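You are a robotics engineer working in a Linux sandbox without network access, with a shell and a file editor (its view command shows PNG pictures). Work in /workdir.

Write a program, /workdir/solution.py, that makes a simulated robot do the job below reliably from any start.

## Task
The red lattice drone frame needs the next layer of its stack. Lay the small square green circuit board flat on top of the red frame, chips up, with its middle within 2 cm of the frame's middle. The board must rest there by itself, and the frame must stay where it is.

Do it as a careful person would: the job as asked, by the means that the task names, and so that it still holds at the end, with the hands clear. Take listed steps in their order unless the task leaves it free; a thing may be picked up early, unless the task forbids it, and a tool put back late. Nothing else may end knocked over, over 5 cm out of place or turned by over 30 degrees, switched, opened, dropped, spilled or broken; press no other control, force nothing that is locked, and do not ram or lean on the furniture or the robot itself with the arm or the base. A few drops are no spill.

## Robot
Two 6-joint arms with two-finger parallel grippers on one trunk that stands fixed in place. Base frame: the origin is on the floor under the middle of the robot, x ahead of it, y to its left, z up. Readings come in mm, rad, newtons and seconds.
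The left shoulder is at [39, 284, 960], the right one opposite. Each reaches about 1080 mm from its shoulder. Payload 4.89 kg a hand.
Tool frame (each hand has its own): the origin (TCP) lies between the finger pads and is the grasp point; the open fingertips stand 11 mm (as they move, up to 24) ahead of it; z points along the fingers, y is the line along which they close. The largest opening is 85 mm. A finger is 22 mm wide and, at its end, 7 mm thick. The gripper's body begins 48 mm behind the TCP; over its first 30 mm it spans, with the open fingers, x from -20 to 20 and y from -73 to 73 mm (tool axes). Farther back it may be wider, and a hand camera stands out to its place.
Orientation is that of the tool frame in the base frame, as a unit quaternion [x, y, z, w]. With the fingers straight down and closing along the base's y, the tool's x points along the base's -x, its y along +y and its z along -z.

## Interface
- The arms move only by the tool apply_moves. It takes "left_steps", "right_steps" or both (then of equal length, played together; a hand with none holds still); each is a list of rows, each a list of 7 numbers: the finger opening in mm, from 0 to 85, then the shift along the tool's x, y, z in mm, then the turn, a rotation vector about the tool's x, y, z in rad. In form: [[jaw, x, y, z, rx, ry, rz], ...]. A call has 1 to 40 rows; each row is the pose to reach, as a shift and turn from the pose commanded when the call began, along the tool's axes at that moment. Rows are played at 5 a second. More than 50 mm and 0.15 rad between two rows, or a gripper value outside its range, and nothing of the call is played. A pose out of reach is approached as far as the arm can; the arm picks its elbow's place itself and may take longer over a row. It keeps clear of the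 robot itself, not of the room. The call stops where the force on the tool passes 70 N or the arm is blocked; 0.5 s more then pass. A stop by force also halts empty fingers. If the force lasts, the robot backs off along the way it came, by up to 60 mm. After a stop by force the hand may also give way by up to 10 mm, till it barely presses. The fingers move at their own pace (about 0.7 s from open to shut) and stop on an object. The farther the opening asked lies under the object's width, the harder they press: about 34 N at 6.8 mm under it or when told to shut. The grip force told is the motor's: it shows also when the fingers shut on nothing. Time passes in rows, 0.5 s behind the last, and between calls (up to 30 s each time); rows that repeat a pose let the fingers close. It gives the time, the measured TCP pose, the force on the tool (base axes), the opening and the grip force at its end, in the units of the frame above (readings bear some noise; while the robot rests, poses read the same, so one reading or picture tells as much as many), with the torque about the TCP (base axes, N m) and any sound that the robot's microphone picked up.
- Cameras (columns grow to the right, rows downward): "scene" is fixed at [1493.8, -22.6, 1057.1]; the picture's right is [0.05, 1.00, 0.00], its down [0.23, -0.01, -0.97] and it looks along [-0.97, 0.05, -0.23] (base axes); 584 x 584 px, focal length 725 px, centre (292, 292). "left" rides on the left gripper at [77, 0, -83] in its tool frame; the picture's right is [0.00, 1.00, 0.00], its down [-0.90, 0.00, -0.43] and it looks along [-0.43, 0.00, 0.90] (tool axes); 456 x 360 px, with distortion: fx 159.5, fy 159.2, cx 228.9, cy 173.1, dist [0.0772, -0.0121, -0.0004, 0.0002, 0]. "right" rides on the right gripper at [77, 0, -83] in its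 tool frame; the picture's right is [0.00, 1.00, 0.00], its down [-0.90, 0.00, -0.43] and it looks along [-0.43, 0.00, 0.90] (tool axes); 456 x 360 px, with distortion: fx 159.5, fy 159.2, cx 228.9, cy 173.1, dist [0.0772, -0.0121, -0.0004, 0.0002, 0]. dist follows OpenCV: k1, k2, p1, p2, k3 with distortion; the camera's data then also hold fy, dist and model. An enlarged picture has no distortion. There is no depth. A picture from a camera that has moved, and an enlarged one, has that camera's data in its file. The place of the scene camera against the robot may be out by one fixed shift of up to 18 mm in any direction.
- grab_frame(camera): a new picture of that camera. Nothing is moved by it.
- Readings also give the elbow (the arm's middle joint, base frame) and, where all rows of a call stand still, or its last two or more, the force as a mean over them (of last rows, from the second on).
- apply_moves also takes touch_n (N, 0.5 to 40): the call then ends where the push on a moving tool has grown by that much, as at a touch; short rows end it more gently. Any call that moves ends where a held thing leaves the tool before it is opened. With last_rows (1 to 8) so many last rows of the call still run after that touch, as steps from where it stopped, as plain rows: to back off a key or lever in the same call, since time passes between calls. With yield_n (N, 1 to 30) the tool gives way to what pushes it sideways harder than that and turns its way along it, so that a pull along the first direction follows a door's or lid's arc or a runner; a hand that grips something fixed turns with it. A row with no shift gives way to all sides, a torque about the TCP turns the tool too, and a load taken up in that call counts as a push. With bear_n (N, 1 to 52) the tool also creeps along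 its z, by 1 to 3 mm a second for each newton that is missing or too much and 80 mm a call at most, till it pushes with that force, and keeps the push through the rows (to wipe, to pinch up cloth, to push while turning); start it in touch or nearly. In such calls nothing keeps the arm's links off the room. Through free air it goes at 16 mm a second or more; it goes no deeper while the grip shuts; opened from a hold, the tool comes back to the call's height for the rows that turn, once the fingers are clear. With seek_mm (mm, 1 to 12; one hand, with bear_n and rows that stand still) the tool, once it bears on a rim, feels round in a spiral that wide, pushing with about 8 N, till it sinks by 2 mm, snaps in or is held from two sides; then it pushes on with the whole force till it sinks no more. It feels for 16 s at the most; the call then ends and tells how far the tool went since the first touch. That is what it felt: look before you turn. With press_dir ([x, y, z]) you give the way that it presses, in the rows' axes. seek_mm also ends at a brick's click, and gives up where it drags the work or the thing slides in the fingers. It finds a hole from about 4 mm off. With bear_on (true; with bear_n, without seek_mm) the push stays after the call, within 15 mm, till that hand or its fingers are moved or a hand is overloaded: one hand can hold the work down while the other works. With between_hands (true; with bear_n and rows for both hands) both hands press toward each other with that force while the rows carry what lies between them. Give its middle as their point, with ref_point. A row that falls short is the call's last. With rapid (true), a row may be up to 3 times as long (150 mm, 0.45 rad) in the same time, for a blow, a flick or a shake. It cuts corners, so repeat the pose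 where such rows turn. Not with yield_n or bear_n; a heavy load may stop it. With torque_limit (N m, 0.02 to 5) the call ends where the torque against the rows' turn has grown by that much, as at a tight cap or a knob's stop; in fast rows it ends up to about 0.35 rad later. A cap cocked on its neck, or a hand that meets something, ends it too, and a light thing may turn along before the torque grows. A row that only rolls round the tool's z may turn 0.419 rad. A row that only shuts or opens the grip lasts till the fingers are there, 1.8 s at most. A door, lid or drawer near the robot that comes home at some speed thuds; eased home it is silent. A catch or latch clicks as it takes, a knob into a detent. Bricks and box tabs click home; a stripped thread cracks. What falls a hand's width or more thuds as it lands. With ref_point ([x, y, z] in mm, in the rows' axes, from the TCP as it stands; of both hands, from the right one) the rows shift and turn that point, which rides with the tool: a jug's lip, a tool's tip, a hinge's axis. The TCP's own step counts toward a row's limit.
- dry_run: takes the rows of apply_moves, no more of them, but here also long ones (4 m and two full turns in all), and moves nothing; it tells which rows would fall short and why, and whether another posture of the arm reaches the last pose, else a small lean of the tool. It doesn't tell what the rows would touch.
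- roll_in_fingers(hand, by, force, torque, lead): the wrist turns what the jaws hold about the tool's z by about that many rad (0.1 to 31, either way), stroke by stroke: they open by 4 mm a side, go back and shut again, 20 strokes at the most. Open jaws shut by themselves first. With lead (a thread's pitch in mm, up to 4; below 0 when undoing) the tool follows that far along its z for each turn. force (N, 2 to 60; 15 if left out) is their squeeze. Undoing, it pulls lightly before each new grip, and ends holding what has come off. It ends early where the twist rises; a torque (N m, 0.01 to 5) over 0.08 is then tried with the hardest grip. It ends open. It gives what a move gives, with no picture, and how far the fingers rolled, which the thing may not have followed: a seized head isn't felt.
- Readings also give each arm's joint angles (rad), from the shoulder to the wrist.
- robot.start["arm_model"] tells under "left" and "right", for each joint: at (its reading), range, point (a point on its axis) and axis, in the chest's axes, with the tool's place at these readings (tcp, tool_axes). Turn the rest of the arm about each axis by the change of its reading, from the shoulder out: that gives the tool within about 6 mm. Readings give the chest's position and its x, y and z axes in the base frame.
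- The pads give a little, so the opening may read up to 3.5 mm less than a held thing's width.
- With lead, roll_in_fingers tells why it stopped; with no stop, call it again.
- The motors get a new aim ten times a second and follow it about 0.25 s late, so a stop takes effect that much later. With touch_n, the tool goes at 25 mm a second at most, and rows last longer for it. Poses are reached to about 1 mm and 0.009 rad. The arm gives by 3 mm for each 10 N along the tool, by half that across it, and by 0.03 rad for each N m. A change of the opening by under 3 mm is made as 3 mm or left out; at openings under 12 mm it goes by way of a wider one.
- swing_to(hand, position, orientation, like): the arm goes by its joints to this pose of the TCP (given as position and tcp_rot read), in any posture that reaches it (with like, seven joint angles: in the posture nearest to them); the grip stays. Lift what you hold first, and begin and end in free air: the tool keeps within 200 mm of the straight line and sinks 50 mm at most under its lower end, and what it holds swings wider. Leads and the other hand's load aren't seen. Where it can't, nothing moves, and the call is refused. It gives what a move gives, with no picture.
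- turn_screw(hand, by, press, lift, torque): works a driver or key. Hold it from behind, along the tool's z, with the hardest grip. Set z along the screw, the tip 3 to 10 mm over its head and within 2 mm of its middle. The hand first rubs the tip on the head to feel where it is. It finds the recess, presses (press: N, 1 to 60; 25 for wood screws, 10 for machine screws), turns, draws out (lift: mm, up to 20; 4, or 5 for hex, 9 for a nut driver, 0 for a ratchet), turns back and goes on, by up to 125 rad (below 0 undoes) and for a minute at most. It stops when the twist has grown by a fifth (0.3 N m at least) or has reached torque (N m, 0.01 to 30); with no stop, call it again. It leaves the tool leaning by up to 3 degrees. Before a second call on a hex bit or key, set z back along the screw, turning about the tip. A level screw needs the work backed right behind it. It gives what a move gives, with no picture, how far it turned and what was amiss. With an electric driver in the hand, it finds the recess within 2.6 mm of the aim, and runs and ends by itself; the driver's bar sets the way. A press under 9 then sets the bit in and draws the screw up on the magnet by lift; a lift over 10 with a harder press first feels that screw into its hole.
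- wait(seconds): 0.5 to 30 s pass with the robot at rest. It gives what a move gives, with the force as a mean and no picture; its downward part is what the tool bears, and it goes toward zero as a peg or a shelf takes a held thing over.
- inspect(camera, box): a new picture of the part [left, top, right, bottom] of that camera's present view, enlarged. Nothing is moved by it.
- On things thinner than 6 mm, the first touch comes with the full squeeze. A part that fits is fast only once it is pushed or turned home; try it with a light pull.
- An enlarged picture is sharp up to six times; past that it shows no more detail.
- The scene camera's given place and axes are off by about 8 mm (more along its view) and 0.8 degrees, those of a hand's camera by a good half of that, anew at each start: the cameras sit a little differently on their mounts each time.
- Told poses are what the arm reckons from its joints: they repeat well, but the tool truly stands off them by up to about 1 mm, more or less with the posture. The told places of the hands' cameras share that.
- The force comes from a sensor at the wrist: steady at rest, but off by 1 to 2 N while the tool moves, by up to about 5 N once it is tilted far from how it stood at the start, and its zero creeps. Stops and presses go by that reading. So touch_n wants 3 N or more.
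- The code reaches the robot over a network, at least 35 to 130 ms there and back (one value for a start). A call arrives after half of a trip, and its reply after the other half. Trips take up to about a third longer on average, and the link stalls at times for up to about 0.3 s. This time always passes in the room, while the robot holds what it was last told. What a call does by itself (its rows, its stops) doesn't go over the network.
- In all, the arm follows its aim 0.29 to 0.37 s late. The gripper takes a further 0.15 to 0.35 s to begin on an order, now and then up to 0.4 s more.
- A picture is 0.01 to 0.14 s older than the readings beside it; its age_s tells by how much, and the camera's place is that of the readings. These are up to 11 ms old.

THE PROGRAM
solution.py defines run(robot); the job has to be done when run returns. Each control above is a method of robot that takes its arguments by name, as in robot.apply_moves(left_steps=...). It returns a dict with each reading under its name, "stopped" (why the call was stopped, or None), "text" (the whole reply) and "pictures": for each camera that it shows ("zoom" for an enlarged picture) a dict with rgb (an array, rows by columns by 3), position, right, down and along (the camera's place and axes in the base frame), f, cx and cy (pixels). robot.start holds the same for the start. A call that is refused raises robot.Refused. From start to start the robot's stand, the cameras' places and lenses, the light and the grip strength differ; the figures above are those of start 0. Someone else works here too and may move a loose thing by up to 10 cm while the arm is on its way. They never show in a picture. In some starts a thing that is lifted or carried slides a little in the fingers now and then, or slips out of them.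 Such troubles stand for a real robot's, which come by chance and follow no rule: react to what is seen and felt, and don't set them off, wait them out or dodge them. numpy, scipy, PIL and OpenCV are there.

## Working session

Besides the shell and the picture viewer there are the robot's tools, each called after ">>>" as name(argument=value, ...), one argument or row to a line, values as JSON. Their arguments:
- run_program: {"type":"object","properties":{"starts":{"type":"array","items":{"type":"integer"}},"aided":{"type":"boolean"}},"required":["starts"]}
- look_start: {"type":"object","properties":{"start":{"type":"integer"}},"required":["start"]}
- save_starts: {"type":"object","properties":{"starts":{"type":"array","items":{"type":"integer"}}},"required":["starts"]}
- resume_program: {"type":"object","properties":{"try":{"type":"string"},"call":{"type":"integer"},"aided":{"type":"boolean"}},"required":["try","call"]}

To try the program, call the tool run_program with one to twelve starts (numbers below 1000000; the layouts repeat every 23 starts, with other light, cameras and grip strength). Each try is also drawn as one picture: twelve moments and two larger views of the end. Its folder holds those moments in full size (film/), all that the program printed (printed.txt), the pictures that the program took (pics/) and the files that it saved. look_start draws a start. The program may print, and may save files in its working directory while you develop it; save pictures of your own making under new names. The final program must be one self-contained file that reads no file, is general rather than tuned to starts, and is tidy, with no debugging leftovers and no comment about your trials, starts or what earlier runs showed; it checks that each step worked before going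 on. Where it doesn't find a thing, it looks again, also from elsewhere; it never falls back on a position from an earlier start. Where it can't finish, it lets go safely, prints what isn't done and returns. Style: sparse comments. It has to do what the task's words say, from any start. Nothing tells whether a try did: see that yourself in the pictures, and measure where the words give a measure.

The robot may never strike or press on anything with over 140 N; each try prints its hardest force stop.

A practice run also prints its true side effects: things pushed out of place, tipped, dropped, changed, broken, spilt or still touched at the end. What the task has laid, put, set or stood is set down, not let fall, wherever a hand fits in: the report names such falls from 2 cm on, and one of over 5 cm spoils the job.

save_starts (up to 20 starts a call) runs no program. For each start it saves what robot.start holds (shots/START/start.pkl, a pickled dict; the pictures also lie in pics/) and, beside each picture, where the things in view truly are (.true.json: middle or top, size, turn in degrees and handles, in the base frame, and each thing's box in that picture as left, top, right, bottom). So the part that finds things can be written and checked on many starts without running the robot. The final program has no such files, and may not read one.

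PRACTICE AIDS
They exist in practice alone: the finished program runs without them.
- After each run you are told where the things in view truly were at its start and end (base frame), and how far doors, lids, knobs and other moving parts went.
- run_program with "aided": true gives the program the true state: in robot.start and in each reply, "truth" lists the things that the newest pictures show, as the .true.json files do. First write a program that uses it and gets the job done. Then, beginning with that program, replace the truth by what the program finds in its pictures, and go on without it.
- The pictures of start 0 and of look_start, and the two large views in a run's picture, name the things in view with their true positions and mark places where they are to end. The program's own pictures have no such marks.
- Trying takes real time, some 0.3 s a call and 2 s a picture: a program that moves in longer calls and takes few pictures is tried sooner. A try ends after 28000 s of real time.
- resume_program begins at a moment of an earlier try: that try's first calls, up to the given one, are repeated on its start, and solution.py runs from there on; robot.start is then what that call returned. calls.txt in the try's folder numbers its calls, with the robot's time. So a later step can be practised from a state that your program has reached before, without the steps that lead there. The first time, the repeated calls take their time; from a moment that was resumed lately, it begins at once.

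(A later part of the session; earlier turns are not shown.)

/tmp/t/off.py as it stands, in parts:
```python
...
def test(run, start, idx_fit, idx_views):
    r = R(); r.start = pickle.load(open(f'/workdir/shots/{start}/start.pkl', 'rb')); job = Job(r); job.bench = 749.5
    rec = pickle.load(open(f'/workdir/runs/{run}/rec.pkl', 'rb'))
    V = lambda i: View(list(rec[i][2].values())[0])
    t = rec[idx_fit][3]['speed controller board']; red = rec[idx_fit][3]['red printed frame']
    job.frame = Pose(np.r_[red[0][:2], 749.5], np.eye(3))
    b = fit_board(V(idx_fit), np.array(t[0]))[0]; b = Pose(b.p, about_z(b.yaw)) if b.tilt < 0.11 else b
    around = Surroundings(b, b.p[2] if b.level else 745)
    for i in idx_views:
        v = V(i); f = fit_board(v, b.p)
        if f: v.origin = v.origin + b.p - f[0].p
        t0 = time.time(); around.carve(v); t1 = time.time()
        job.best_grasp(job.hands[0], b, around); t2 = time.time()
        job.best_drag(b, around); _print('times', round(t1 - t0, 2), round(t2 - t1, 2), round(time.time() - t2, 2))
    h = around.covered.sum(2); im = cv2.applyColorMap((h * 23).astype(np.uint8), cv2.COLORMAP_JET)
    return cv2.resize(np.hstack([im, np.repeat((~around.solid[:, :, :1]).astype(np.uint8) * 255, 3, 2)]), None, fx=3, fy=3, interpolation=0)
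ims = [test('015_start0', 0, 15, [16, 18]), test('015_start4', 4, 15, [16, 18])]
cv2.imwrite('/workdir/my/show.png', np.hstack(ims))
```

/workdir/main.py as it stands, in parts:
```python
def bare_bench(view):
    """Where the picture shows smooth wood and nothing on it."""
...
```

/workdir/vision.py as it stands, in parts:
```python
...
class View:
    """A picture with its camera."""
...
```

```bash
cd /workdir && for f in runs/017_start*/log.txt; do echo "== $f"; grep -n -A14 '^nudge' $f | grep -E 'nudge|TRUTH|TEXT|PRINT' | cut -c1-170 | head -40; done | head -150
```

```text
== runs/017_start0/log.txt
== runs/017_start2/log.txt
68:nudge left [843.6  51.4 779.6] [-12.  18.   0.]
71-    TRUTH speed [848.0, 41.0, 757.0] -15.0 10 [750.0, 764.0]
72-    TRUTH olive [825.0, -26.0, 765.0] -2.0 9 [735.0, 794.0]
74-    TRUTH speed [848.0, 42.0, 757.0] -15.0 10 [750.0, 764.0]
76-    TRUTH speed [846.0, 45.0, 758.0] -15.0 12 [750.0, 767.0]
77-    TRUTH olive [824.0, -26.0, 763.0] -1.0 4 [743.0, 783.0]
96:nudge left [842.   54.8 779.6] [-12.  18.   0.]
99-    TRUTH speed [846.0, 45.0, 757.0] -15.0 10 [750.0, 763.0]
100-    TRUTH olive [824.0, -26.0, 765.0] -2.0 9 [735.0, 794.0]
102-    TRUTH speed [841.0, 49.0, 753.0] -19.0 0 [750.0, 756.0]
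103-    TRUTH olive [820.0, -31.0, 762.0] -2.0 2 [745.0, 779.0]
105-    TRUTH speed [840.0, 49.0, 753.0] -19.0 0 [750.0, 756.0]
314:nudge left [847.2  48.9 777.2] [-12.  12.   0.]
318-    TRUTH speed [837.0, 57.0, 752.0] -114.0 177 [748.0, 756.0]
320-    TRUTH speed [837.0, 57.0, 752.0] -113.0 176 [748.0, 756.0]
397:nudge left [771.6  74.8 783.3] [12. 18.  0.]
400-    TRUTH speed [778.0, 63.0, 752.0] -113.0 177 [748.0, 756.0]
401-    TRUTH olive [821.0, -38.0, 762.0] -8.0 2 [745.0, 779.0]
403-    TRUTH speed [789.0, 78.0, 752.0] -113.0 177 [748.0, 757.0]
405-    TRUTH speed [789.0, 78.0, 752.0] -113.0 176 [748.0, 756.0]
== runs/017_start3/log.txt
== runs/017_start4/log.txt
101:nudge left [856.3 103.2 777.7] [-12.  12.   0.]
104-    TRUTH speed [859.0, 92.0, 757.0] 25.0 9 [750.0, 764.0]
105-    TRUTH olive [825.0, 22.0, 765.0] -2.0 9 [735.0, 794.0]
107-    TRUTH speed [858.0, 95.0, 753.0] 27.0 0 [750.0, 756.0]
108-    TRUTH olive [824.0, 20.0, 762.0] -2.0 1 [747.0, 778.0]
110-    TRUTH olive [824.0, 20.0, 762.0] -2.0 2 [745.0, 779.0]
157:nudge left [854.2  91.1 776.4] [-12.  12.   0.]
160-    TRUTH speed [858.0, 94.0, 753.0] 27.0 0 [750.0, 756.0]
162-    TRUTH speed [851.0, 100.0, 753.0] 26.0 0 [750.0, 756.0]
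210:nudge left [854.6  98.8 776.4] [-12.  12.   0.]
214-    TRUTH speed [841.0, 110.0, 753.0] 26.0 1 [750.0, 756.0]
216-    TRUTH speed [841.0, 111.0, 753.0] 26.0 0 [750.0, 756.0]
275:nudge left [856.4 112.8 776.4] [-18.   0.   0.]
279-    TRUTH speed [837.0, 114.0, 753.0] 4.0 0 [750.0, 756.0]
== runs/017_start7/log.txt
69:nudge left [849.9  94.6 779. ] [-18.  18.   0.]
72-    TRUTH speed [851.0, 86.0, 758.0] 70.0 14 [750.0, 766.0]
73-    TRUTH olive [826.0, 24.0, 765.0] -2.0 9 [735.0, 794.0]
75-    TRUTH speed [843.0, 88.0, 758.0] 74.0 15 [750.0, 766.0]
76-    TRUTH olive [824.0, 22.0, 764.0] -1.0 7 [738.0, 789.0]
78-    TRUTH speed [842.0, 90.0, 759.0] 75.0 16 [750.0, 768.0]
79-    TRUTH olive [823.0, 21.0, 763.0] -1.0 4 [742.0, 784.0]
293:nudge left [872.3 104.6 776.9] [-18.   0.   0.]
297-    TRUTH speed [857.0, 100.0, 753.0] -145.0 0 [750.0, 756.0]
== runs/017_start8/log.txt
226:nudge left [852.2  47.6 776.6] [-30.  18.   0.]
230-    TRUTH speed [822.0, 65.0, 753.0] 93.0 0 [750.0, 756.0]
399:nudge right [ 816.1 -149.2  779.4] [-12. -12.   0.]
404-    TRUTH speed [800.0, -162.0, 753.0] -179.0 0 [750.0, 756.0]
```

```bash
cd /workdir && cp main.py main_v4.py && sed -i 's/^FIRST = .*/FIRST = (0.65, 0.97)/; s/^SEED = .*/SEED = 2/; s/^REPEAT = .*/REPEAT = 2/' dev.py && cat vision.py main.py dev.py > solution.py
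```

```text
(no output)
```

>>> run_program(
  starts=[1,5,10,12,6,11],
  aided=true,
)

```text
start 1: the program ran to its end; ended at 720 s after 425 calls; force stops 0; side effects: none; picture: runs/018_start1/film.png
truly, at the start (base frame, mm): speed controller board middle [820.0, -100.0, 753.0], turned 0.0 degrees; red printed frame middle [875.0, 221.0, 769.0], turned 0.0 degrees; black case lid middle [653.0, -91.0, 761.0], turned to 180.0 degrees (shut 0.0, open 180.0); hex driver middle [570.0, 331.0, 759.0], turned 88.0 degrees; hex driver middle [535.0, 321.0, 759.0], turned 92.0 degrees; nut driver middle [500.0, 302.0, 759.0], turned 86.0 degrees; rolled wrist strap middle [702.0, 1.0, 762.0], turned -6.0 degrees; black case zip middle [627.0, 121.0, 770.0], slid to 0.0 (shut 0.0, open 98.0); black case middle [675.0, 45.0, 766.0], turned -6.0 degrees; nut tray middle [525.0, 470.0, 758.0], turned 0.0 degrees; lens hood middle [704.0, 54.0, 765.0], turned -6.0 degrees; grey case zip middle [782.0, 335.0, 771.0], slid to -0.0 (shut 0.0, open 143.0); failed print middle [771.0, 220.0, 757.0], turned 0.0 degrees; action camera middle [732.0, 134.0, 762.0], turned -20.0 degrees; olive printed frame middle [824.0, 22.0, 762.0], turned 0.0 degrees; propeller nut middle [907.0, -109.0, 787.0], turned 0.0 degrees
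truly, at the end (base frame, mm): speed controller board middle [869.0, 225.0, 791.0], turned 45.0 degrees; red printed frame middle [875.0, 223.0, 769.0], turned 0.0 degrees; kitchen scale tare button middle [508.0, 553.0, 769.0], slid to -0.0 (shut 0.0, open 2.0); nut tray middle [525.0, 470.0, 758.0], turned 0.0 degrees; kitchen scale middle [570.0, 595.0, 759.0], turned -90.0 degrees; hex driver middle [570.0, 331.0, 759.0], turned 88.0 degrees; hex driver middle [535.0, 321.0, 759.0], turned 92.0 degrees; nut driver middle [500.0, 302.0, 759.0], turned 86.0 degrees; flight battery middle [595.0, 730.0, 765.0], turned 90.0 degrees; flight battery middle [525.0, 750.0, 765.0], turned 90.0 degrees; grey case zip middle [782.0, 335.0, 771.0], slid to -0.0 (shut 0.0, open 143.0); rear left ducted propeller middle [847.0, 460.0, 780.0], turned to 0.0 degrees (shut 0.0, open 360.0); rear right ducted propeller middle [846.0, 381.0, 780.0], turned to 0.0 degrees (shut 0.0, open 360.0); grey case middle [853.0, 428.0, 767.0], turned 1.0 degrees; ducted mini drone middle [869.0, 420.0, 783.0], turned -1.0 degrees; grey case lid middle [851.0, 607.0, 760.0], turned to 180.0 degrees (shut 0.0, open 180.0)
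truly, parts that move: black case lid turns from 0 (shut) to 180 (open) degrees: 180 at the start, 180 to 180 on the way, 180 at the end; black case zip slides from 0 (shut) to 98 (open) mm: 0 at the start, 0 to 0 on the way, 0 at the end; grey case zip slides from 0 (shut) to 143 (open) mm: -0 at the start, -0 to -0 on the way, -0 at the end; kitchen scale tare button slides from 0 (shut) to 2 (open) mm: -0 at the start, -0 to -0 on the way, -0 at the end; rear right ducted propeller turns from 0 (shut) to 360 (open) degrees: 0 at the start, 0 to 0 on the way, 0 at the end; rear left ducted propeller turns from 0 (shut) to 360 (open) degrees: 0 at the start, 0 to 0 on the way, 0 at the end; front right ducted propeller turns from 0 (shut) to 360 (open) degrees: 0 at the start, 0 to 0 on the way, 0 at the end; rear left motor turns from 0 (shut) to 360 (open) degrees: -0 at the start, -2.6 to 7 on the way, -2.6 at the end
Not done: the board is not on the frame.
Done: the board lies on top of the frame.

start 5: the program ran to its end; ended at 350 s after 227 calls; force stops 0; side effects: none; picture: runs/018_start5/film.png
truly, at the start (base frame, mm): speed controller board middle [820.0, -150.0, 753.0], turned 0.0 degrees; red printed frame middle [875.0, 171.0, 769.0], turned 0.0 degrees; hex driver middle [570.0, 281.0, 759.0], turned 88.0 degrees; grey case zip middle [782.0, 285.0, 771.0], slid to -0.0 (shut 0.0, open 143.0); hex driver middle [535.0, 271.0, 759.0], turned 92.0 degrees; failed print middle [771.0, 170.0, 757.0], turned 0.0 degrees; black case zip middle [627.0, 71.0, 770.0], slid to 0.0 (shut 0.0, open 98.0); nut driver middle [500.0, 252.0, 759.0], turned 86.0 degrees; action camera middle [732.0, 84.0, 762.0], turned -20.0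 degrees; rear right ducted propeller middle [846.0, 331.0, 780.0], turned to 0.0 degrees (shut 0.0, open 360.0); nut tray middle [525.0, 420.0, 758.0], turned 0.0 degrees; black case lid middle [653.0, -141.0, 761.0], turned to 180.0 degrees (shut 0.0, open 180.0); lens hood middle [704.0, 4.0, 765.0], turned -6.0 degrees; grey case middle [853.0, 378.0, 767.0], turned 1.0 degrees; rear left ducted propeller middle [847.0, 410.0, 780.0], turned to 0.0 degrees (shut 0.0, open 360.0); ducted mini drone middle [869.0, 370.0, 783.0], turned -1.0 degrees
truly, at the end (base frame, mm): speed controller board middle [870.0, 175.0, 791.0], turned 45.0 degrees; red printed frame middle [875.0, 172.0, 769.0], turned 0.0 degrees; nut tray middle [525.0, 420.0, 758.0], turned 0.0 degrees; kitchen scale middle [570.0, 545.0, 759.0], turned -90.0 degrees; flight battery middle [595.0, 680.0, 765.0], turned 90.0 degrees; flight battery middle [525.0, 700.0, 765.0], turned 90.0 degrees; hex driver middle [570.0, 281.0, 759.0], turned 88.0 degrees; hex driver middle [535.0, 271.0, 759.0], turned 92.0 degrees; nut driver middle [500.0, 252.0, 759.0], turned 86.0 degrees; flight battery middle [665.0, 720.0, 765.0], turned 90.0 degrees; grey case zip middle [782.0, 285.0, 771.0], slid to -0.0 (shut 0.0, open 143.0); rear left ducted propeller middle [847.0, 410.0, 780.0], turned to 0.0 degrees (shut 0.0, open 360.0); grey case lid middle [851.0, 557.0, 760.0], turned to 180.0 degrees (shut 0.0, open 180.0); rear right ducted propeller middle [846.0, 331.0, 780.0], turned to 0.0 degrees (shut 0.0, open 360.0); grey case middle [853.0, 378.0, 767.0], turned 1.0 degrees
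truly, parts that move: grey case zip slides from 0 (shut) to 143 (open) mm: -0 at the start, -0 to -0 on the way, -0 at the end; black case zip slides from 0 (shut) to 98 (open) mm: 0 at the start, 0 to 0 on the way, 0 at the end; rear right ducted propeller turns from 0 (shut) to 360 (open) degrees: 0 at the start, 0 to 0 on the way, 0 at the end; black case lid turns from 0 (shut) to 180 (open) degrees: 180 at the start, 180 to 180 on the way, 180 at the end; rear left ducted propeller turns from 0 (shut) to 360 (open) degrees: 0 at the start, 0 to 0 on the way, 0 at the end; front right ducted propeller turns from 0 (shut) to 360 (open) degrees: 0 at the start, 0 to 0 on the way, 0 at the end; front left ducted propeller turns from 0 (shut) to 360 (open) degrees: 0 at the start, 0 to 0 on the way, 0 at the end; rear right motor turns from 0 (shut) to 360 (open) degrees: 0 at the start, 0 to 0 on the way, 0 at the end
Done: the board lies on top of the frame.
Done: the board lies on top of the frame.

start 10: the program ran to its end; ended at 471 s after 302 calls; force stops 0; side effects: olive frame was pushed out of place; picture: runs/018_start10/film.png
truly, at the start (base frame, mm): speed controller board middle [820.0, -100.0, 753.0], turned 0.0 degrees; red printed frame middle [875.0, 221.0, 769.0], turned 0.0 degrees; grey case zip middle [782.0, 335.0, 771.0], slid to -0.0 (shut 0.0, open 143.0); hex driver middle [570.0, 331.0, 759.0], turned 88.0 degrees; black case lid middle [653.0, -91.0, 761.0], turned to 180.0 degrees (shut 0.0, open 180.0); hex driver middle [535.0, 321.0, 759.0], turned 92.0 degrees; rear right ducted propeller middle [846.0, 381.0, 780.0], turned to 0.0 degrees (shut 0.0, open 360.0); failed print middle [771.0,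 220.0, 757.0], turned 0.0 degrees; nut driver middle [500.0, 302.0, 759.0], turned 86.0 degrees; rear left ducted propeller middle [847.0, 460.0, 780.0], turned to 0.0 degrees (shut 0.0, open 360.0); black case zip middle [627.0, 121.0, 770.0], slid to 0.0 (shut 0.0, open 98.0); record button middle [735.0, 124.0, 771.0], slid to -0.0 (shut 0.0, open 2.0); ducted mini drone middle [869.0, 420.0, 783.0], turned -1.0 degrees; action camera middle [732.0, 134.0, 762.0], turned -20.0 degrees; nut tray middle [525.0, 470.0, 758.0], turned 0.0 degrees; grey case middle [853.0, 428.0, 767.0], turned 1.0 degrees
truly, at the end (base frame, mm): speed controller board middle [871.0, 241.0, 791.0], turned -50.0 degrees; red printed frame middle [876.0, 239.0, 769.0], turned -5.0 degrees; nut tray middle [525.0, 470.0, 758.0], turned 0.0 degrees; hex driver middle [570.0, 331.0, 759.0], turned 88.0 degrees; hex driver middle [535.0, 321.0, 759.0], turned 92.0 degrees; nut driver middle [500.0, 302.0, 759.0], turned 86.0 degrees; grey case zip middle [782.0, 335.0, 771.0], slid to -0.0 (shut 0.0, open 143.0); rear left ducted propeller middle [847.0, 460.0, 780.0], turned to 0.0 degrees (shut 0.0, open 360.0); rear right ducted propeller middle [846.0, 381.0, 780.0], turned to 0.0 degrees (shut 0.0, open 360.0); failed print middle [749.0, 231.0, 757.0], turned 12.0 degrees; grey case middle [853.0, 428.0, 767.0], turned 1.0 degrees; ducted mini drone middle [869.0, 420.0, 783.0], turned -1.0 degrees
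truly, parts that move: grey case zip slides from 0 (shut) to 143 (open) mm: -0 at the start, -0 to -0 on the way, -0 at the end; black case lid turns from 0 (shut) to 180 (open) degrees: 180 at the start, 180 to 180 on the way, 180 at the end; rear right ducted propeller turns from 0 (shut) to 360 (open) degrees: 0 at the start, 0 to 0 on the way, 0 at the end; rear left ducted propeller turns from 0 (shut) to 360 (open) degrees: 0 at the start, 0 to 0 on the way, 0 at the end; black case zip slides from 0 (shut) to 98 (open) mm: 0 at the start, 0 to 0 on the way, 0 at the end; record button slides from 0 (shut) to 2 (open) mm: -0 at the start, -0 to -0 on the way, -0 at the end; front right ducted propeller turns from 0 (shut) to 360 (open) degrees: 0 at the start, 0 to 0 on the way, 0 at the end; rear left motor turns from 0 (shut) to 360 (open) degrees: -0 at the start, -6.3 to 6.2 on the way, -6.3 at the end
Done: the board lies on top of the frame.
Done: the board lies on top of the frame.

start 12: the program ran to its end; ended at 318 s after 211 calls; force stops 0; side effects: none; picture: runs/018_start12/film.png
truly, at the start (base frame, mm): speed controller board middle [820.0, -200.0, 753.0], turned 0.0 degrees; red printed frame middle [875.0, 121.0, 769.0], turned 0.0 degrees; black case lid middle [653.0, -191.0, 761.0], turned to 180.0 degrees (shut 0.0, open 180.0); rolled wrist strap middle [702.0, -99.0, 762.0], turned -6.0 degrees; hex driver middle [570.0, 231.0, 759.0], turned 88.0 degrees; black case middle [675.0, -55.0, 766.0], turned -6.0 degrees; nut tray middle [525.0, 370.0, 758.0], turned 0.0 degrees; hex driver middle [535.0, 221.0, 759.0], turned 92.0 degrees; grey case zip middle [782.0, 235.0, 771.0], slid to -0.0 (shut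 0.0, open 143.0); lens hood middle [704.0, -46.0, 765.0], turned -6.0 degrees; nut driver middle [500.0, 202.0, 759.0], turned 86.0 degrees; kitchen scale tare button middle [508.0, 453.0, 769.0], slid to -0.0 (shut 0.0, open 2.0); black case zip middle [627.0, 21.0, 770.0], slid to 0.0 (shut 0.0, open 98.0); kitchen scale middle [570.0, 495.0, 759.0], turned -90.0 degrees; rear right ducted propeller middle [846.0, 281.0, 780.0], turned to 0.0 degrees (shut 0.0, open 360.0); rear left ducted propeller middle [847.0, 360.0, 780.0], turned to 0.0 degrees (shut 0.0, open 360.0)
truly, at the end (base frame, mm): speed controller board middle [868.0, 129.0, 791.0], turned -138.0 degrees; red printed frame middle [872.0, 128.0, 769.0], turned -3.0 degrees; hex driver middle [570.0, 231.0, 759.0], turned 88.0 degrees; hex driver middle [535.0, 221.0, 759.0], turned 92.0 degrees; nut driver middle [500.0, 202.0, 759.0], turned 86.0 degrees; black case lid middle [653.0, -191.0, 761.0], turned to 180.0 degrees (shut 0.0, open 180.0); rear left ducted propeller middle [847.0, 360.0, 780.0], turned to 0.0 degrees (shut 0.0, open 360.0); grey case zip middle [782.0, 235.0, 771.0], slid to -0.0 (shut 0.0, open 143.0)
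truly, parts that move: black case lid turns from 0 (shut) to 180 (open) degrees: 180 at the start, 180 to 180 on the way, 180 at the end; grey case zip slides from 0 (shut) to 143 (open) mm: -0 at the start, -0 to -0 on the way, -0 at the end; kitchen scale tare button slides from 0 (shut) to 2 (open) mm: -0 at the start, -0 to -0 on the way, -0 at the end; black case zip slides from 0 (shut) to 98 (open) mm: 0 at the start, 0 to 0 on the way, 0 at the end; rear right ducted propeller turns from 0 (shut) to 360 (open) degrees: 0 at the start, 0 to 0 on the way, 0 at the end; rear left ducted propeller turns from 0 (shut) to 360 (open) degrees: 0 at the start, 0 to 0 on the way, 0 at the end; mini drone power button slides from 0 (shut) to 2 (open) mm: -0 at the start, -0 to -0 on the way, -0 at the end; front right ducted propeller turns from 0 (shut) to 360 (open) degrees: 0 at the start, 0 to 0 on the way, 0 at the end
Done: the board lies on top of the frame.
Done: the board lies on top of the frame.

start 6: the program ran to its end; ended at 415 s after 238 calls; force stops 0; side effects: none; picture: runs/018_start6/film.png
truly, at the start (base frame, mm): speed controller board middle [820.0, -200.0, 753.0], turned 0.0 degrees; red printed frame middle [875.0, 121.0, 769.0], turned 0.0 degrees; grey case zip middle [782.0, 235.0, 771.0], slid to -0.0 (shut 0.0, open 143.0); rear right ducted propeller middle [846.0, 281.0, 780.0], turned to 0.0 degrees (shut 0.0, open 360.0); rear left ducted propeller middle [847.0, 360.0, 780.0], turned to 0.0 degrees (shut 0.0, open 360.0); nut tray middle [525.0, 370.0, 758.0], turned 0.0 degrees; hex driver middle [570.0, 231.0, 759.0], turned 88.0 degrees; grey case middle [853.0, 328.0, 767.0], turned 1.0 degrees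; ducted mini drone middle [869.0, 320.0, 783.0], turned -1.0 degrees; hex driver middle [535.0, 221.0, 759.0], turned 92.0 degrees; mini drone power button middle [905.0, 320.0, 794.0], slid to -0.0 (shut 0.0, open 2.0); kitchen scale middle [570.0, 495.0, 759.0], turned -90.0 degrees; kitchen scale tare button middle [508.0, 453.0, 769.0], slid to -0.0 (shut 0.0, open 2.0); black case lid middle [653.0, -191.0, 761.0], turned to 180.0 degrees (shut 0.0, open 180.0); front right ducted propeller middle [901.0, 281.0, 780.0], turned to 0.0 degrees (shut 0.0, open 360.0); front left ducted propeller middle [901.0, 359.0, 780.0], turned to 0.0 degrees (shut 0.0, open 360.0)
truly, at the end (base frame, mm): speed controller board middle [865.0, 127.0, 791.0], turned 43.0 degrees; red printed frame middle [870.0, 125.0, 769.0], turned -2.0 degrees; nut tray middle [525.0, 370.0, 758.0], turned 0.0 degrees; hex driver middle [570.0, 231.0, 759.0], turned 88.0 degrees; hex driver middle [535.0, 221.0, 759.0], turned 92.0 degrees; nut driver middle [500.0, 202.0, 759.0], turned 86.0 degrees; black case lid middle [653.0, -191.0, 761.0], turned to 180.0 degrees (shut 0.0, open 180.0); grey case lid middle [851.0, 507.0, 760.0], turned to 180.0 degrees (shut 0.0, open 180.0); rear left ducted propeller middle [847.0, 360.0, 780.0], turned to 0.0 degrees (shut 0.0, open 360.0); grey case zip middle [782.0, 235.0, 771.0], slid to -0.0 (shut 0.0, open 143.0)
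truly, parts that move: grey case zip slides from 0 (shut) to 143 (open) mm: -0 at the start, -0 to -0 on the way, -0 at the end; rear right ducted propeller turns from 0 (shut) to 360 (open) degrees: 0 at the start, 0 to 0 on the way, 0 at the end; rear left ducted propeller turns from 0 (shut) to 360 (open) degrees: 0 at the start, 0 to 0 on the way, 0 at the end; mini drone power button slides from 0 (shut) to 2 (open) mm: -0 at the start, -0 to -0 on the way, -0 at the end; kitchen scale tare button slides from 0 (shut) to 2 (open) mm: -0 at the start, -0 to -0 on the way, -0 at the end; black case lid turns from 0 (shut) to 180 (open) degrees: 180 at the start, 180 to 180 on the way, 180 at the end; front right ducted propeller turns from 0 (shut) to 360 (open) degrees: 0 at the start, 0 to 0 on the way, 0 at the end; front left ducted propeller turns from 0 (shut) to 360 (open) degrees: 0 at the start, 0 to 0 on the way, 0 at the end
Done: the board lies on top of the frame.
Done: the board lies on top of the frame.

start 11: the program ran to its end; ended at 263 s after 165 calls; force stops 0; side effects: none; picture: runs/018_start11/film.png
truly, at the start (base frame, mm): speed controller board middle [820.0, -150.0, 753.0], turned 0.0 degrees; red printed frame middle [875.0, 171.0, 769.0], turned 0.0 degrees; black case lid middle [653.0, -141.0, 761.0], turned to 180.0 degrees (shut 0.0, open 180.0); grey case zip middle [782.0, 285.0, 771.0], slid to -0.0 (shut 0.0, open 143.0); rear right ducted propeller middle [846.0, 331.0, 780.0], turned to 0.0 degrees (shut 0.0, open 360.0); hex driver middle [570.0, 281.0, 759.0], turned 88.0 degrees; rear left ducted propeller middle [847.0, 410.0, 780.0], turned to 0.0 degrees (shut 0.0, open 360.0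); failed print middle [771.0, 170.0, 757.0], turned 0.0 degrees; ducted mini drone middle [869.0, 370.0, 783.0], turned -1.0 degrees; grey case middle [853.0, 378.0, 767.0], turned 1.0 degrees; mini drone power button middle [905.0, 370.0, 794.0], slid to -0.0 (shut 0.0, open 2.0); front right ducted propeller middle [901.0, 331.0, 780.0], turned to 0.0 degrees (shut 0.0, open 360.0); rolled wrist strap middle [702.0, -49.0, 762.0], turned -6.0 degrees; hex driver middle [535.0, 271.0, 759.0], turned 92.0 degrees; front left ducted propeller middle [901.0, 409.0, 780.0], turned to 0.0 degrees (shut 0.0, open 360.0); black case middle [675.0, -5.0, 766.0], turned -6.0 degrees
truly, at the end (base frame, mm): speed controller board middle [873.0, 178.0, 791.0], turned 46.0 degrees; red printed frame middle [877.0, 176.0, 769.0], turned 1.0 degrees; hex driver middle [570.0, 281.0, 759.0], turned 88.0 degrees; hex driver middle [535.0, 271.0, 759.0], turned 92.0 degrees; nut driver middle [500.0, 252.0, 759.0], turned 86.0 degrees; grey case zip middle [782.0, 285.0, 771.0], slid to -0.0 (shut 0.0, open 143.0); rear left ducted propeller middle [847.0, 410.0, 780.0], turned to 0.0 degrees (shut 0.0, open 360.0); rear right ducted propeller middle [846.0, 331.0, 780.0], turned to 0.0 degrees (shut 0.0, open 360.0); grey case middle [853.0, 378.0, 767.0], turned 1.0 degrees; black case lid middle [653.0, -141.0, 761.0], turned to 180.0 degrees (shut 0.0, open 180.0)
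truly, parts that move: black case lid turns from 0 (shut) to 180 (open) degrees: 180 at the start, 180 to 180 on the way, 180 at the end; grey case zip slides from 0 (shut) to 143 (open) mm: -0 at the start, -0 to -0 on the way, -0 at the end; rear right ducted propeller turns from 0 (shut) to 360 (open) degrees: 0 at the start, 0 to 0 on the way, 0 at the end; rear left ducted propeller turns from 0 (shut) to 360 (open) degrees: 0 at the start, 0 to 0 on the way, 0 at the end; mini drone power button slides from 0 (shut) to 2 (open) mm: -0 at the start, -0 to -0 on the way, -0 at the end; front right ducted propeller turns from 0 (shut) to 360 (open) degrees: 0 at the start, 0 to 0 on the way, 0 at the end; front left ducted propeller turns from 0 (shut) to 360 (open) degrees: 0 at the start, 0 to 0 on the way, 0 at the end; record button slides from 0 (shut) to 2 (open) mm: -0 at the start, -0 to -0 on the way, -0 at the end
Done: the board lies on top of the frame.
Done: the board lies on top of the frame.
```

```bash
cd /workdir && python brief.py 018
```

```text
== 018_start1
   
    48:DROP(899 51 753 -21 0) nudge met*9 FAIL | t=370.2 b=888 34 753 -20 0 red=875 221 769 0 0 ol=824 22 762 2 2 fp=771 220 757 0 0
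   
    448:DROP(848 102 753 39 0) 
    488:DROP(880 112 753 -7 0) 
    520:DROP(880 111 753 -5 0) nudge 
    583:DROP(886 118 753 -1 0) 
    619:DROP(887 116 753 6 0) OK | t=719.6 b=869 225 791 45 1 red=875 223 769 0 0 ol=821 23 762 8 2 fp=771 220 757 0 0
== 018_start5
   
    41:DROP(819 -150 753 0 0) 
    83:DROP(865 118 788 40 13) OK | t=125.1 b=870 172 791 45 1 red=875 171 769 0 0 ol=824 -28 762 0 2 fp=771 170 757 0 0
   
    270:DROP(852 62 753 101 0) 
    311:DROP(850 59 753 110 0) OK | t=350.0 b=870 175 791 45 1 red=875 172 769 0 0 ol=824 -29 762 -2 2 fp=771 170 757 0 0
== 018_start6
   nudge noplace*2 nudge 
    136:DROP(866 78 790 41 5) OK | t=230.2 b=867 122 791 43 1 red=872 120 769 -1 0 ol=824 -78 762 0 2 fp=771 120 757 0 0
   
    303:DROP(857 11 753 -21 0) nudge OK | t=415.2 b=865 127 791 43 1 red=870 125 769 -2 0 ol=824 -78 762 0 2 fp=771 120 757 0 0
== 018_start10
   
    51:DROP(868 193 791 40 5) aside 
    138:DROP(793 235 758 29 15) nudge 
    215:DROP(792 247 753 12 0) OK | t=253.3 b=869 221 791 -46 1 red=874 219 769 -1 0 ol=824 22 762 0 2 fp=749 231 757 12 0
   
    377:DROP(823 -80 753 -47 0) 
    418:DROP(834 -45 753 -25 0) 
    459:DROP(885 114 753 -16 0) OK | t=471.3 b=871 241 791 -50 1 red=876 239 769 -5 0 ol=831 71 762 32 2 fp=749 231 757 12 0
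== 018_start11
   
    51:DROP(849 59 753 -6 0) OK | t=104.5 b=872 177 791 -43 1 red=877 175 769 1 0 ol=824 -28 762 0 2 fp=771 170 757 0 0
   
    218:DROP(883 75 761 -1 24) OK | t=262.6 b=873 178 791 46 1 red=877 176 769 1 0 ol=824 -28 762 0 2 fp=771 170 757 0 0
== 018_start12
   
    47:DROP(865 85 791 -41 5) noclose OK | t=130.8 b=872 124 791 -135 1 red=875 121 769 0 0 ol=824 -78 762 0 2 fp=771 120 757 0 0
   
    241:DROP(857 18 753 -179 0) 
    287:DROP(868 110 792 -141 3) OK | t=318.3 b=868 129 791 -138 1 red=872 128 769 -3 0 ol=824 -78 762 0 2 fp=771 120 757 0 0
```

```bash
cd /workdir && sed -n 1,136p runs/018_start6/log.txt | cut -c1-210
```

```text
    TRUTH speed [820.0, -200.0, 753.0] 0.0 0 [750.0, 756.0]
    TRUTH red p [875.0, 121.0, 769.0] 0.0 0 [749.0, 790.0]
CYCLE 0
    PIC 0 grab_frame
play right [ 510.  -480.  1013.9] [ 510.  -480.  1014.1] 85.1 [-0.2, 1.0, 0.0] 7 2.2 
play left [ 672.8  320.9 1013.9] [ 672.7  320.9 1013.7] 85.1 [0.0, -0.1, -0.5] 3 3.5 
play left [ 780.1  143.8 1013.9] [ 780.4  143.7 1013.9] 85.1 [0.4, -0.4, 0.6] 9 6.1 
    PIC 1 grab_frame
    PIC 2 inspect
frame [880.1 122.8 747.5] 0.53
    PIC 3 grab_frame
play left [ 741.3 -166.9  877.5] [ 739.7 -166.8  877.3] 85.1 [0.0, -0.1, 0.3] 14 10.0 
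    PIC 4 grab_frame
    PIC 5 inspect
board left [ 825.  -197.1  750.5] (array([ 828.1, -198.8,  745. ]), array([180. ,   1.4]), (True, np.float64(0.2448811207268583)))
    PIC 6 inspect
grasp right 15.59 0.222 [ 828.1 -210.3  768.9] [ 90. -16.   0.]
play left [ 742.1 -163.5  877.5] [ 742.5 -163.5  877.7] 85.1 [-0.1, 0.1, 0.0] 22 15.5 
    PIC 7 inspect
    PIC 8 inspect
grasp left 4.93 0.035 [ 821.1 -198.8  769.5] [ -0. -24.   0.]
play left [ 758.9 -142.9  877.6] [ 758.9 -142.6  877.9] 85.1 [-0.2, -0.5, -0.5] 21 20.7 
play left [ 775.2 -122.3  877.5] [ 775.4 -122.   877.3] 85.1 [-0.1, 0.0, 0.2] 21 25.6 
    PIC 9 inspect
    PIC 10 inspect
grasp left 4.93 0.035 [ 821.1 -198.8  769.5] [ -0. -24.   0.]
drag plan [0. 0. 3.] [-12.  12.   0.] 0.000 0.000 0.000
nudge right [ 828.1 -198.8  774.6] [-12.  12.   0.]
play left [642.7 179.  945.6] [642.4 179.3 944.8] 85.1 [-0.2, -0.9, 0.0] 16 29.9 
play left [ 510.   480.  1013.9] [ 509.   479.4 1014.7] 85.1 [0.0, -0.5, -0.2] 16 33.9 
play right [ 828.1 -198.8  847.5] [ 827.9 -199.3  847.5] 0.0 [-0.9, 1.1, 0.2] 18 38.2 
play right [ 828.1 -198.8  818.6] [ 828.5 -198.7  818.8] 0.0 [-0.4, 0.8, 0.7] 3 39.5 
play right [ 828.1 -198.8  766.6] [ 827.9 -199.1  777.6] 0.0 [-0.7, 0.6, 1.4] 20 43.8 stopped in row 19 (right hand): the force on the tool changed by as mu
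    TRUTH speed [810.0, -189.0, 753.0] 0.0 0 [750.0, 756.0]
play right [ 815.9 -187.1  777.6] [ 816.6 -187.   777.2] 0.0 [0.6, 0.2, 3.9] 7 45.9 
    TRUTH speed [810.0, -188.0, 753.0] 0.0 0 [750.0, 756.0]
play right [ 816.6 -187.   802.2] [ 816.  -186.5  801.3] 0.0 [-1.0, 0.9, -0.6] 4 47.5 
play right [ 816.  -186.5  847.5] [ 816.3 -186.5  847.4] 0.0 [-0.5, 0.3, -0.1] 3 48.8 
play right [ 510.  -480.  1013.9] [ 509.  -478.4 1015.1] 84.8 [-0.6, 1.6, -0.1] 18 53.1 
play left [ 756.5 -139.   877.5] [ 756.6 -139.1  877.8] 85.1 [-0.3, -0.4, 0.1] 26 59.0 
    PIC 11 grab_frame
    PIC 12 inspect
board left [ 813.5 -185.7  750.5] (array([ 817.1, -188. ,  744. ]), array([-179.6,    1.7]), (True, np.float64(0.24025233352446096)))
    PIC 13 inspect
grasp left 3.98 0.028 [ 817.1 -187.   768.5] [-89.6 -24.    0. ]
play left [ 746.3 -165.6  877.5] [ 746.4 -165.3  877.7] 85.1 [-0.5, -0.4, 0.0] 21 64.3 
    PIC 14 inspect
    PIC 15 inspect
grasp left 3.15 0.007 [ 817.1 -187.   768.5] [-89.6 -24.    0. ]
drag plan [0. 0. 3.] [-12.  12.   0.] 0.000 0.000 0.000
    TEXT left hand out of reach, approached as far as the arm can: row 8 (row 8: joint 3 at its end (1 is at the shoulder); short by 6.0 mm and 0.122 rad)
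play left [ 781.7 -177.1  862.6] [ 759.4 -168.9  871. ] 64.3 [-0.6, -0.3, -0.4] 17 67.0 
PRINT Setback: the left hand did not get to its place
play left [ 757.1 -139.9  877.5] [ 757.3 -140.   877.5] 85.1 [0.2, -0.5, -0.3] 15 70.7 
    PIC 16 grab_frame
    PIC 17 inspect
board left [ 814.  -186.   750.5] (array([ 817.2, -187.8,  744.5]), array([-179.6,    1.7]), (True, np.float64(0.24716400607353783)))
    PIC 18 inspect
grasp left 7.61 0.119 [ 817.2 -186.8  769. ] [-89.6 -24.    0. ]
play left [ 746.5 -165.3  877.5] [ 746.  -165.4  877.4] 85.1 [-0.2, 0.4, -0.4] 21 76.0 
    PIC 19 inspect
    PIC 20 inspect
grasp left 2.79 0.000 [ 816.1 -187.8  769. ] [  0.4 -24.    0. ]
play left [ 762.9 -144.6  877.4] [ 763.5 -144.3  877.6] 85.1 [-0.1, -0.5, -0.1] 21 81.2 
play left [ 779.9 -123.7  877.5] [ 779.9 -123.5  877.2] 85.1 [-0.2, -0.6, -0.2] 21 86.1 
    PIC 21 inspect
    PIC 22 inspect
grasp left 2.79 0.000 [ 816.1 -187.8  769. ] [  0.4 -24.    0. ]
drag plan [0. 0. 3.] [-12. -12.   0.] 0.000 0.000 0.000
    TEXT left hand out of reach, approached as far as the arm can: row 8 (row 8: joint 3 at its end (1 is at the shoulder); short by 6.0 mm and 0.122 rad)
play left [ 799.  -155.7  862.3] [ 786.7 -137.   871.1] 64.3 [-0.5, -0.7, -0.1] 16 88.8 
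PRINT Setback: the left hand did not get to its place
play left [ 766.6 -151.1  874.3] [ 766.6 -150.6  873.7] 85.1 [0.2, 0.6, 0.2] 18 93.1 
play left [ 746.5 -165.3  877.5] [ 746.6 -165.8  877.8] 85.1 [0.5, 0.1, -0.7] 18 97.4 
    PIC 23 grab_frame
    PIC 24 inspect
board left [ 808.6 -185.   750.5] (array([ 809.9, -184.2,  747.2]), array([0.9, 1.3]), (True, np.float64(0.2148080141591902)))
    PIC 25 inspect
grasp left 12.33 0.222 [ 798.5 -184.3  771.1] [  0.9 -16.   -0. ]
play left [ 759.3 -143.4  877.6] [ 758.8 -143.2  877. ] 85.1 [0.1, -1.1, 0.1] 21 102.7 
play left [ 771.9 -121.   877.5] [ 772.1 -121.   877.5] 85.1 [-0.1, -0.3, -0.2] 21 107.6 
    PIC 26 inspect
    PIC 27 inspect
grasp left 5.47 0.065 [ 809.9 -183.1  771.7] [-89.1 -24.    0. ]
play left [ 759.  -143.2  877.5] [ 758.8 -143.   877.5] 85.1 [0.3, -0.1, -0.5] 21 112.8 
    PIC 28 inspect
    PIC 29 inspect
grasp left 4.55 0.027 [ 798.5 -184.3  771.1] [  0.9 -16.   -0. ]
drag plan [0. 0. 3.] [-12. -12.   0.] 0.000 0.000 0.000
nudge right [ 809.9 -184.2  774.6] [-12. -12.   0.]
play left [ 510.   480.  1013.9] [ 509.8  480.  1013.4] 85.1 [0.1, -0.9, -0.6] 26 119.1 
play right [ 809.9 -184.2  847.5] [ 809.9 -185.5  845.5] 0.0 [-0.4, 1.2, 0.7] 18 123.5 
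play right [ 809.9 -184.2  818.6] [ 810.1 -184.   818.5] 0.0 [-0.6, 1.5, -0.1] 3 124.8 
play right [ 809.9 -184.2  766.6] [ 810.3 -183.9  777.5] 0.0 [-0.6, 0.9, 0.6] 20 129.1 stopped in row 19 (right hand): the force on the tool changed by as mu
    TRUTH speed [799.0, -200.0, 753.0] 0.0 0 [750.0, 756.0]
play right [ 798.3 -195.9  777.5] [ 798.7 -196.1  777.3] 0.0 [0.3, 1.8, 4.5] 7 131.2 
play right [ 798.7 -196.   802.3] [ 797.9 -196.2  800.5] 0.0 [0.0, 1.3, 0.3] 3 132.5 
play right [ 797.9 -196.2  847.5] [ 798.3 -196.2  847.4] 0.0 [-0.7, 0.6, 0.3] 3 133.9 
play right [ 510.  -480.  1013.9] [ 510.3 -481.  1013.7] 84.8 [-0.6, 1.0, -0.2] 17 138.0 
play left [ 736.2 -177.7  877.5] [ 735.4 -178.1  877.5] 85.1 [-0.4, 0.3, 0.1] 27 144.1 
    PIC 30 grab_frame
    PIC 31 inspect
board left [ 797.5 -197.1  750.5] (array([ 799.1, -196. ,  746.8]), array([0.8, 1.4]), (True, np.float64(0.23316351422307527)))
    PIC 32 inspect
grasp left 6.88 0.104 [ 793.7 -196.1  770.6] [  0.8 -16.   -0. ]
play left [ 748.9 -155.1  877.5] [ 749.3 -154.7  877.6] 85.1 [-0.2, -0.3, -0.1] 21 149.4 
play left [ 762.3 -132.   877.5] [ 762.2 -131.8  877.4] 85.1 [-0.8, -0.7, -0.4] 21 154.3 
    PIC 33 inspect
    PIC 34 inspect
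grasp left 2.86 0.000 [ 799.1 -194.9  771.3] [-89.2 -24.   -0. ]
drag plan [0. 0. 3.] [12. 12.  0.] 0.000 0.000 0.000
play left [ 799.2 -196.9  847.5] [ 799.  -196.8  847.6] 64.3 [-0.2, -0.2, 1.4] 12 157.8 
play left [ 799.2 -196.9  817.4] [ 799.2 -197.   817.4] 64.3 [-0.2, -1.3, 1.1] 3 159.1 
    PIC 35 inspect
track [ 799.1 -196.   746.8] (array([ 803.1, -200.8,  748.3]), array([-179.4,    0.7]), (True, np.float64(0.2699315060691446)))
play left [ 803.1 -201.7  813.9] [ 803.3 -201.8  814.2] 64.3 [-0.3, -1.0, 0.7] 3 160.7 
    PIC 36 inspect
track [ 803.1 -200.8  748.3] (array([ 802.8, -200.9,  748.4]), array([0.6, 0.6]), (True, np.float64(0.24328641461777056)))
play left [ 802.8 -201.8  745.5] [ 803.1 -202.2  771. ] 64.3 [0.1, -0.4, 0.6] 27 165.3 stopped in row 20 (left hand): the force on the tool changed by as muc
depth -2.49 True
    TRUTH speed [802.0, -200.0, 753.0] 0.0 0 [750.0, 756.0]
play left [ 803.1 -200.3  774.9] [ 802.8 -200.2  775.1] 41.9 [0.4, -0.7, 0.5] 6 167.9 
    PIC 37 inspect
track [ 802.8 -200.9  748.4] (array([ 806.6, -200.1,  748.8]), array([-179.3,    0.5]), (True, np.float64(0.28788839826481266)))
calibrated 749.73 [-0.5 -3.9 -1.2]
    TRUTH speed [803.0, -200.0, 765.0] 0.0 0 [762.0, 767.0]
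play left [ 802.8 -200.2  787.1] [ 802.7 -200.1  786.8] 41.9 [-0.4, -0.6, 0.3] 3 169.4 
    PIC 38 inspect
track [ 802.6 -200.1  761.4] (array([ 803. , -200.5,  761.8]), array([0.6, 0.6]), (True, np.float64(0.27214327370520563)))
lay 0.39 [874.6 125.7 814.7]
    TRUTH speed [803.0, -200.0, 802.0] 0.0 0 [799.0, 805.0]
play left [ 802.7 -200.1  824.1] [ 802.9 -200.3  823.9] 41.9 [0.2, -1.1, 0.6] 3 170.9 
INJECTED
    TRUTH speed [866.0, 78.0, 790.0] 41.0 5 [785.0, 796.0]
play left [874.6 125.7 824.1] [873.2 124.  823.1] 35.5 [-0.7, -0.5, -0.1] 18 176.9 
PRINT Setback: the board left the fingers
```

```bash
cd /workdir && cat /tmp/t/off.py 2>/dev/null | head -60; cat > showmask.py <<'EOF'
import pickle, sys, numpy as np, cv2
exec(open('vision.py').read() + open('main.py').read())
run = sys.argv[1]; idx = [int(a) for a in sys.argv[2:]]
rec = pickle.load(open(f'runs/{run}/rec.pkl', 'rb'))
top, bot = [], []
for i in idx:
    pic = list(rec[i][2].values())[0]
    v = View(pic); im = v.rgb[:, :, ::-1].copy()
    m = bare_bench(v) > 0.5
    im2 = im.copy(); im2[~m] = (0.4 * im2[~m] + [120, 0, 120]).clip(0, 255)
    for L, x in ((top, im), (bot, im2)):
        s = 450 / x.shape[0]
        x = np.ascontiguousarray(cv2.resize(x, None, fx=s, fy=s, interpolation=cv2.INTER_AREA if s < 1 else cv2.INTER_CUBIC)); cv2.putText(x, str(i), (5, 20), 0, 0.7, (0, 0, 255), 2)
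        L.append(x)
cv2.imwrite('my/show.png', np.vstack([np.hstack(top), np.hstack(bot)]))
EOF
python showmask.py 018_start6 6 8 10
```

```text
import sys, pickle, time, os; os.chdir('/tmp/t')
src = open('/workdir/solution.py').read(); exec(compile(src, 'S', 'exec'))
def log(*a): _print(*a)
class R: pass
def test(run, start, idx_fit, idx_views):
    r = R(); r.start = pickle.load(open(f'/workdir/shots/{start}/start.pkl', 'rb')); job = Job(r); job.bench = 749.5
    rec = pickle.load(open(f'/workdir/runs/{run}/rec.pkl', 'rb'))
    V = lambda i: View(list(rec[i][2].values())[0])
    t = rec[idx_fit][3]['speed controller board']; red = rec[idx_fit][3]['red printed frame']
    job.frame = Pose(np.r_[red[0][:2], 749.5], np.eye(3))
    b = fit_board(V(idx_fit), np.array(t[0]))[0]; b = Pose(b.p, about_z(b.yaw)) if b.tilt < 0.11 else b
    around = Surroundings(b, b.p[2] if b.level else 745)
    for i in idx_views:
        v = V(i); f = fit_board(v, b.p)
        if f: v.origin = v.origin + b.p - f[0].p
        t0 = time.time(); around.carve(v); t1 = time.time()
        job.best_grasp(job.hands[0], b, around); t2 = time.time()
        job.best_drag(b, around); _print('times', round(t1 - t0, 2), round(t2 - t1, 2), round(time.time() - t2, 2))
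    h = around.covered.sum(2); im = cv2.applyColorMap((h * 23).astype(np.uint8), cv2.COLORMAP_JET)
    return cv2.resize(np.hstack([im, np.repeat((~around.solid[:, :, :1]).astype(np.uint8) * 255, 3, 2)]), None, fx=3, fy=3, interpolation=0)
ims = [test('015_start0', 0, 15, [16, 18]), test('015_start4', 4, 15, [16, 18])]
cv2.imwrite('/workdir/my/show.png', np.hstack(ims))
```

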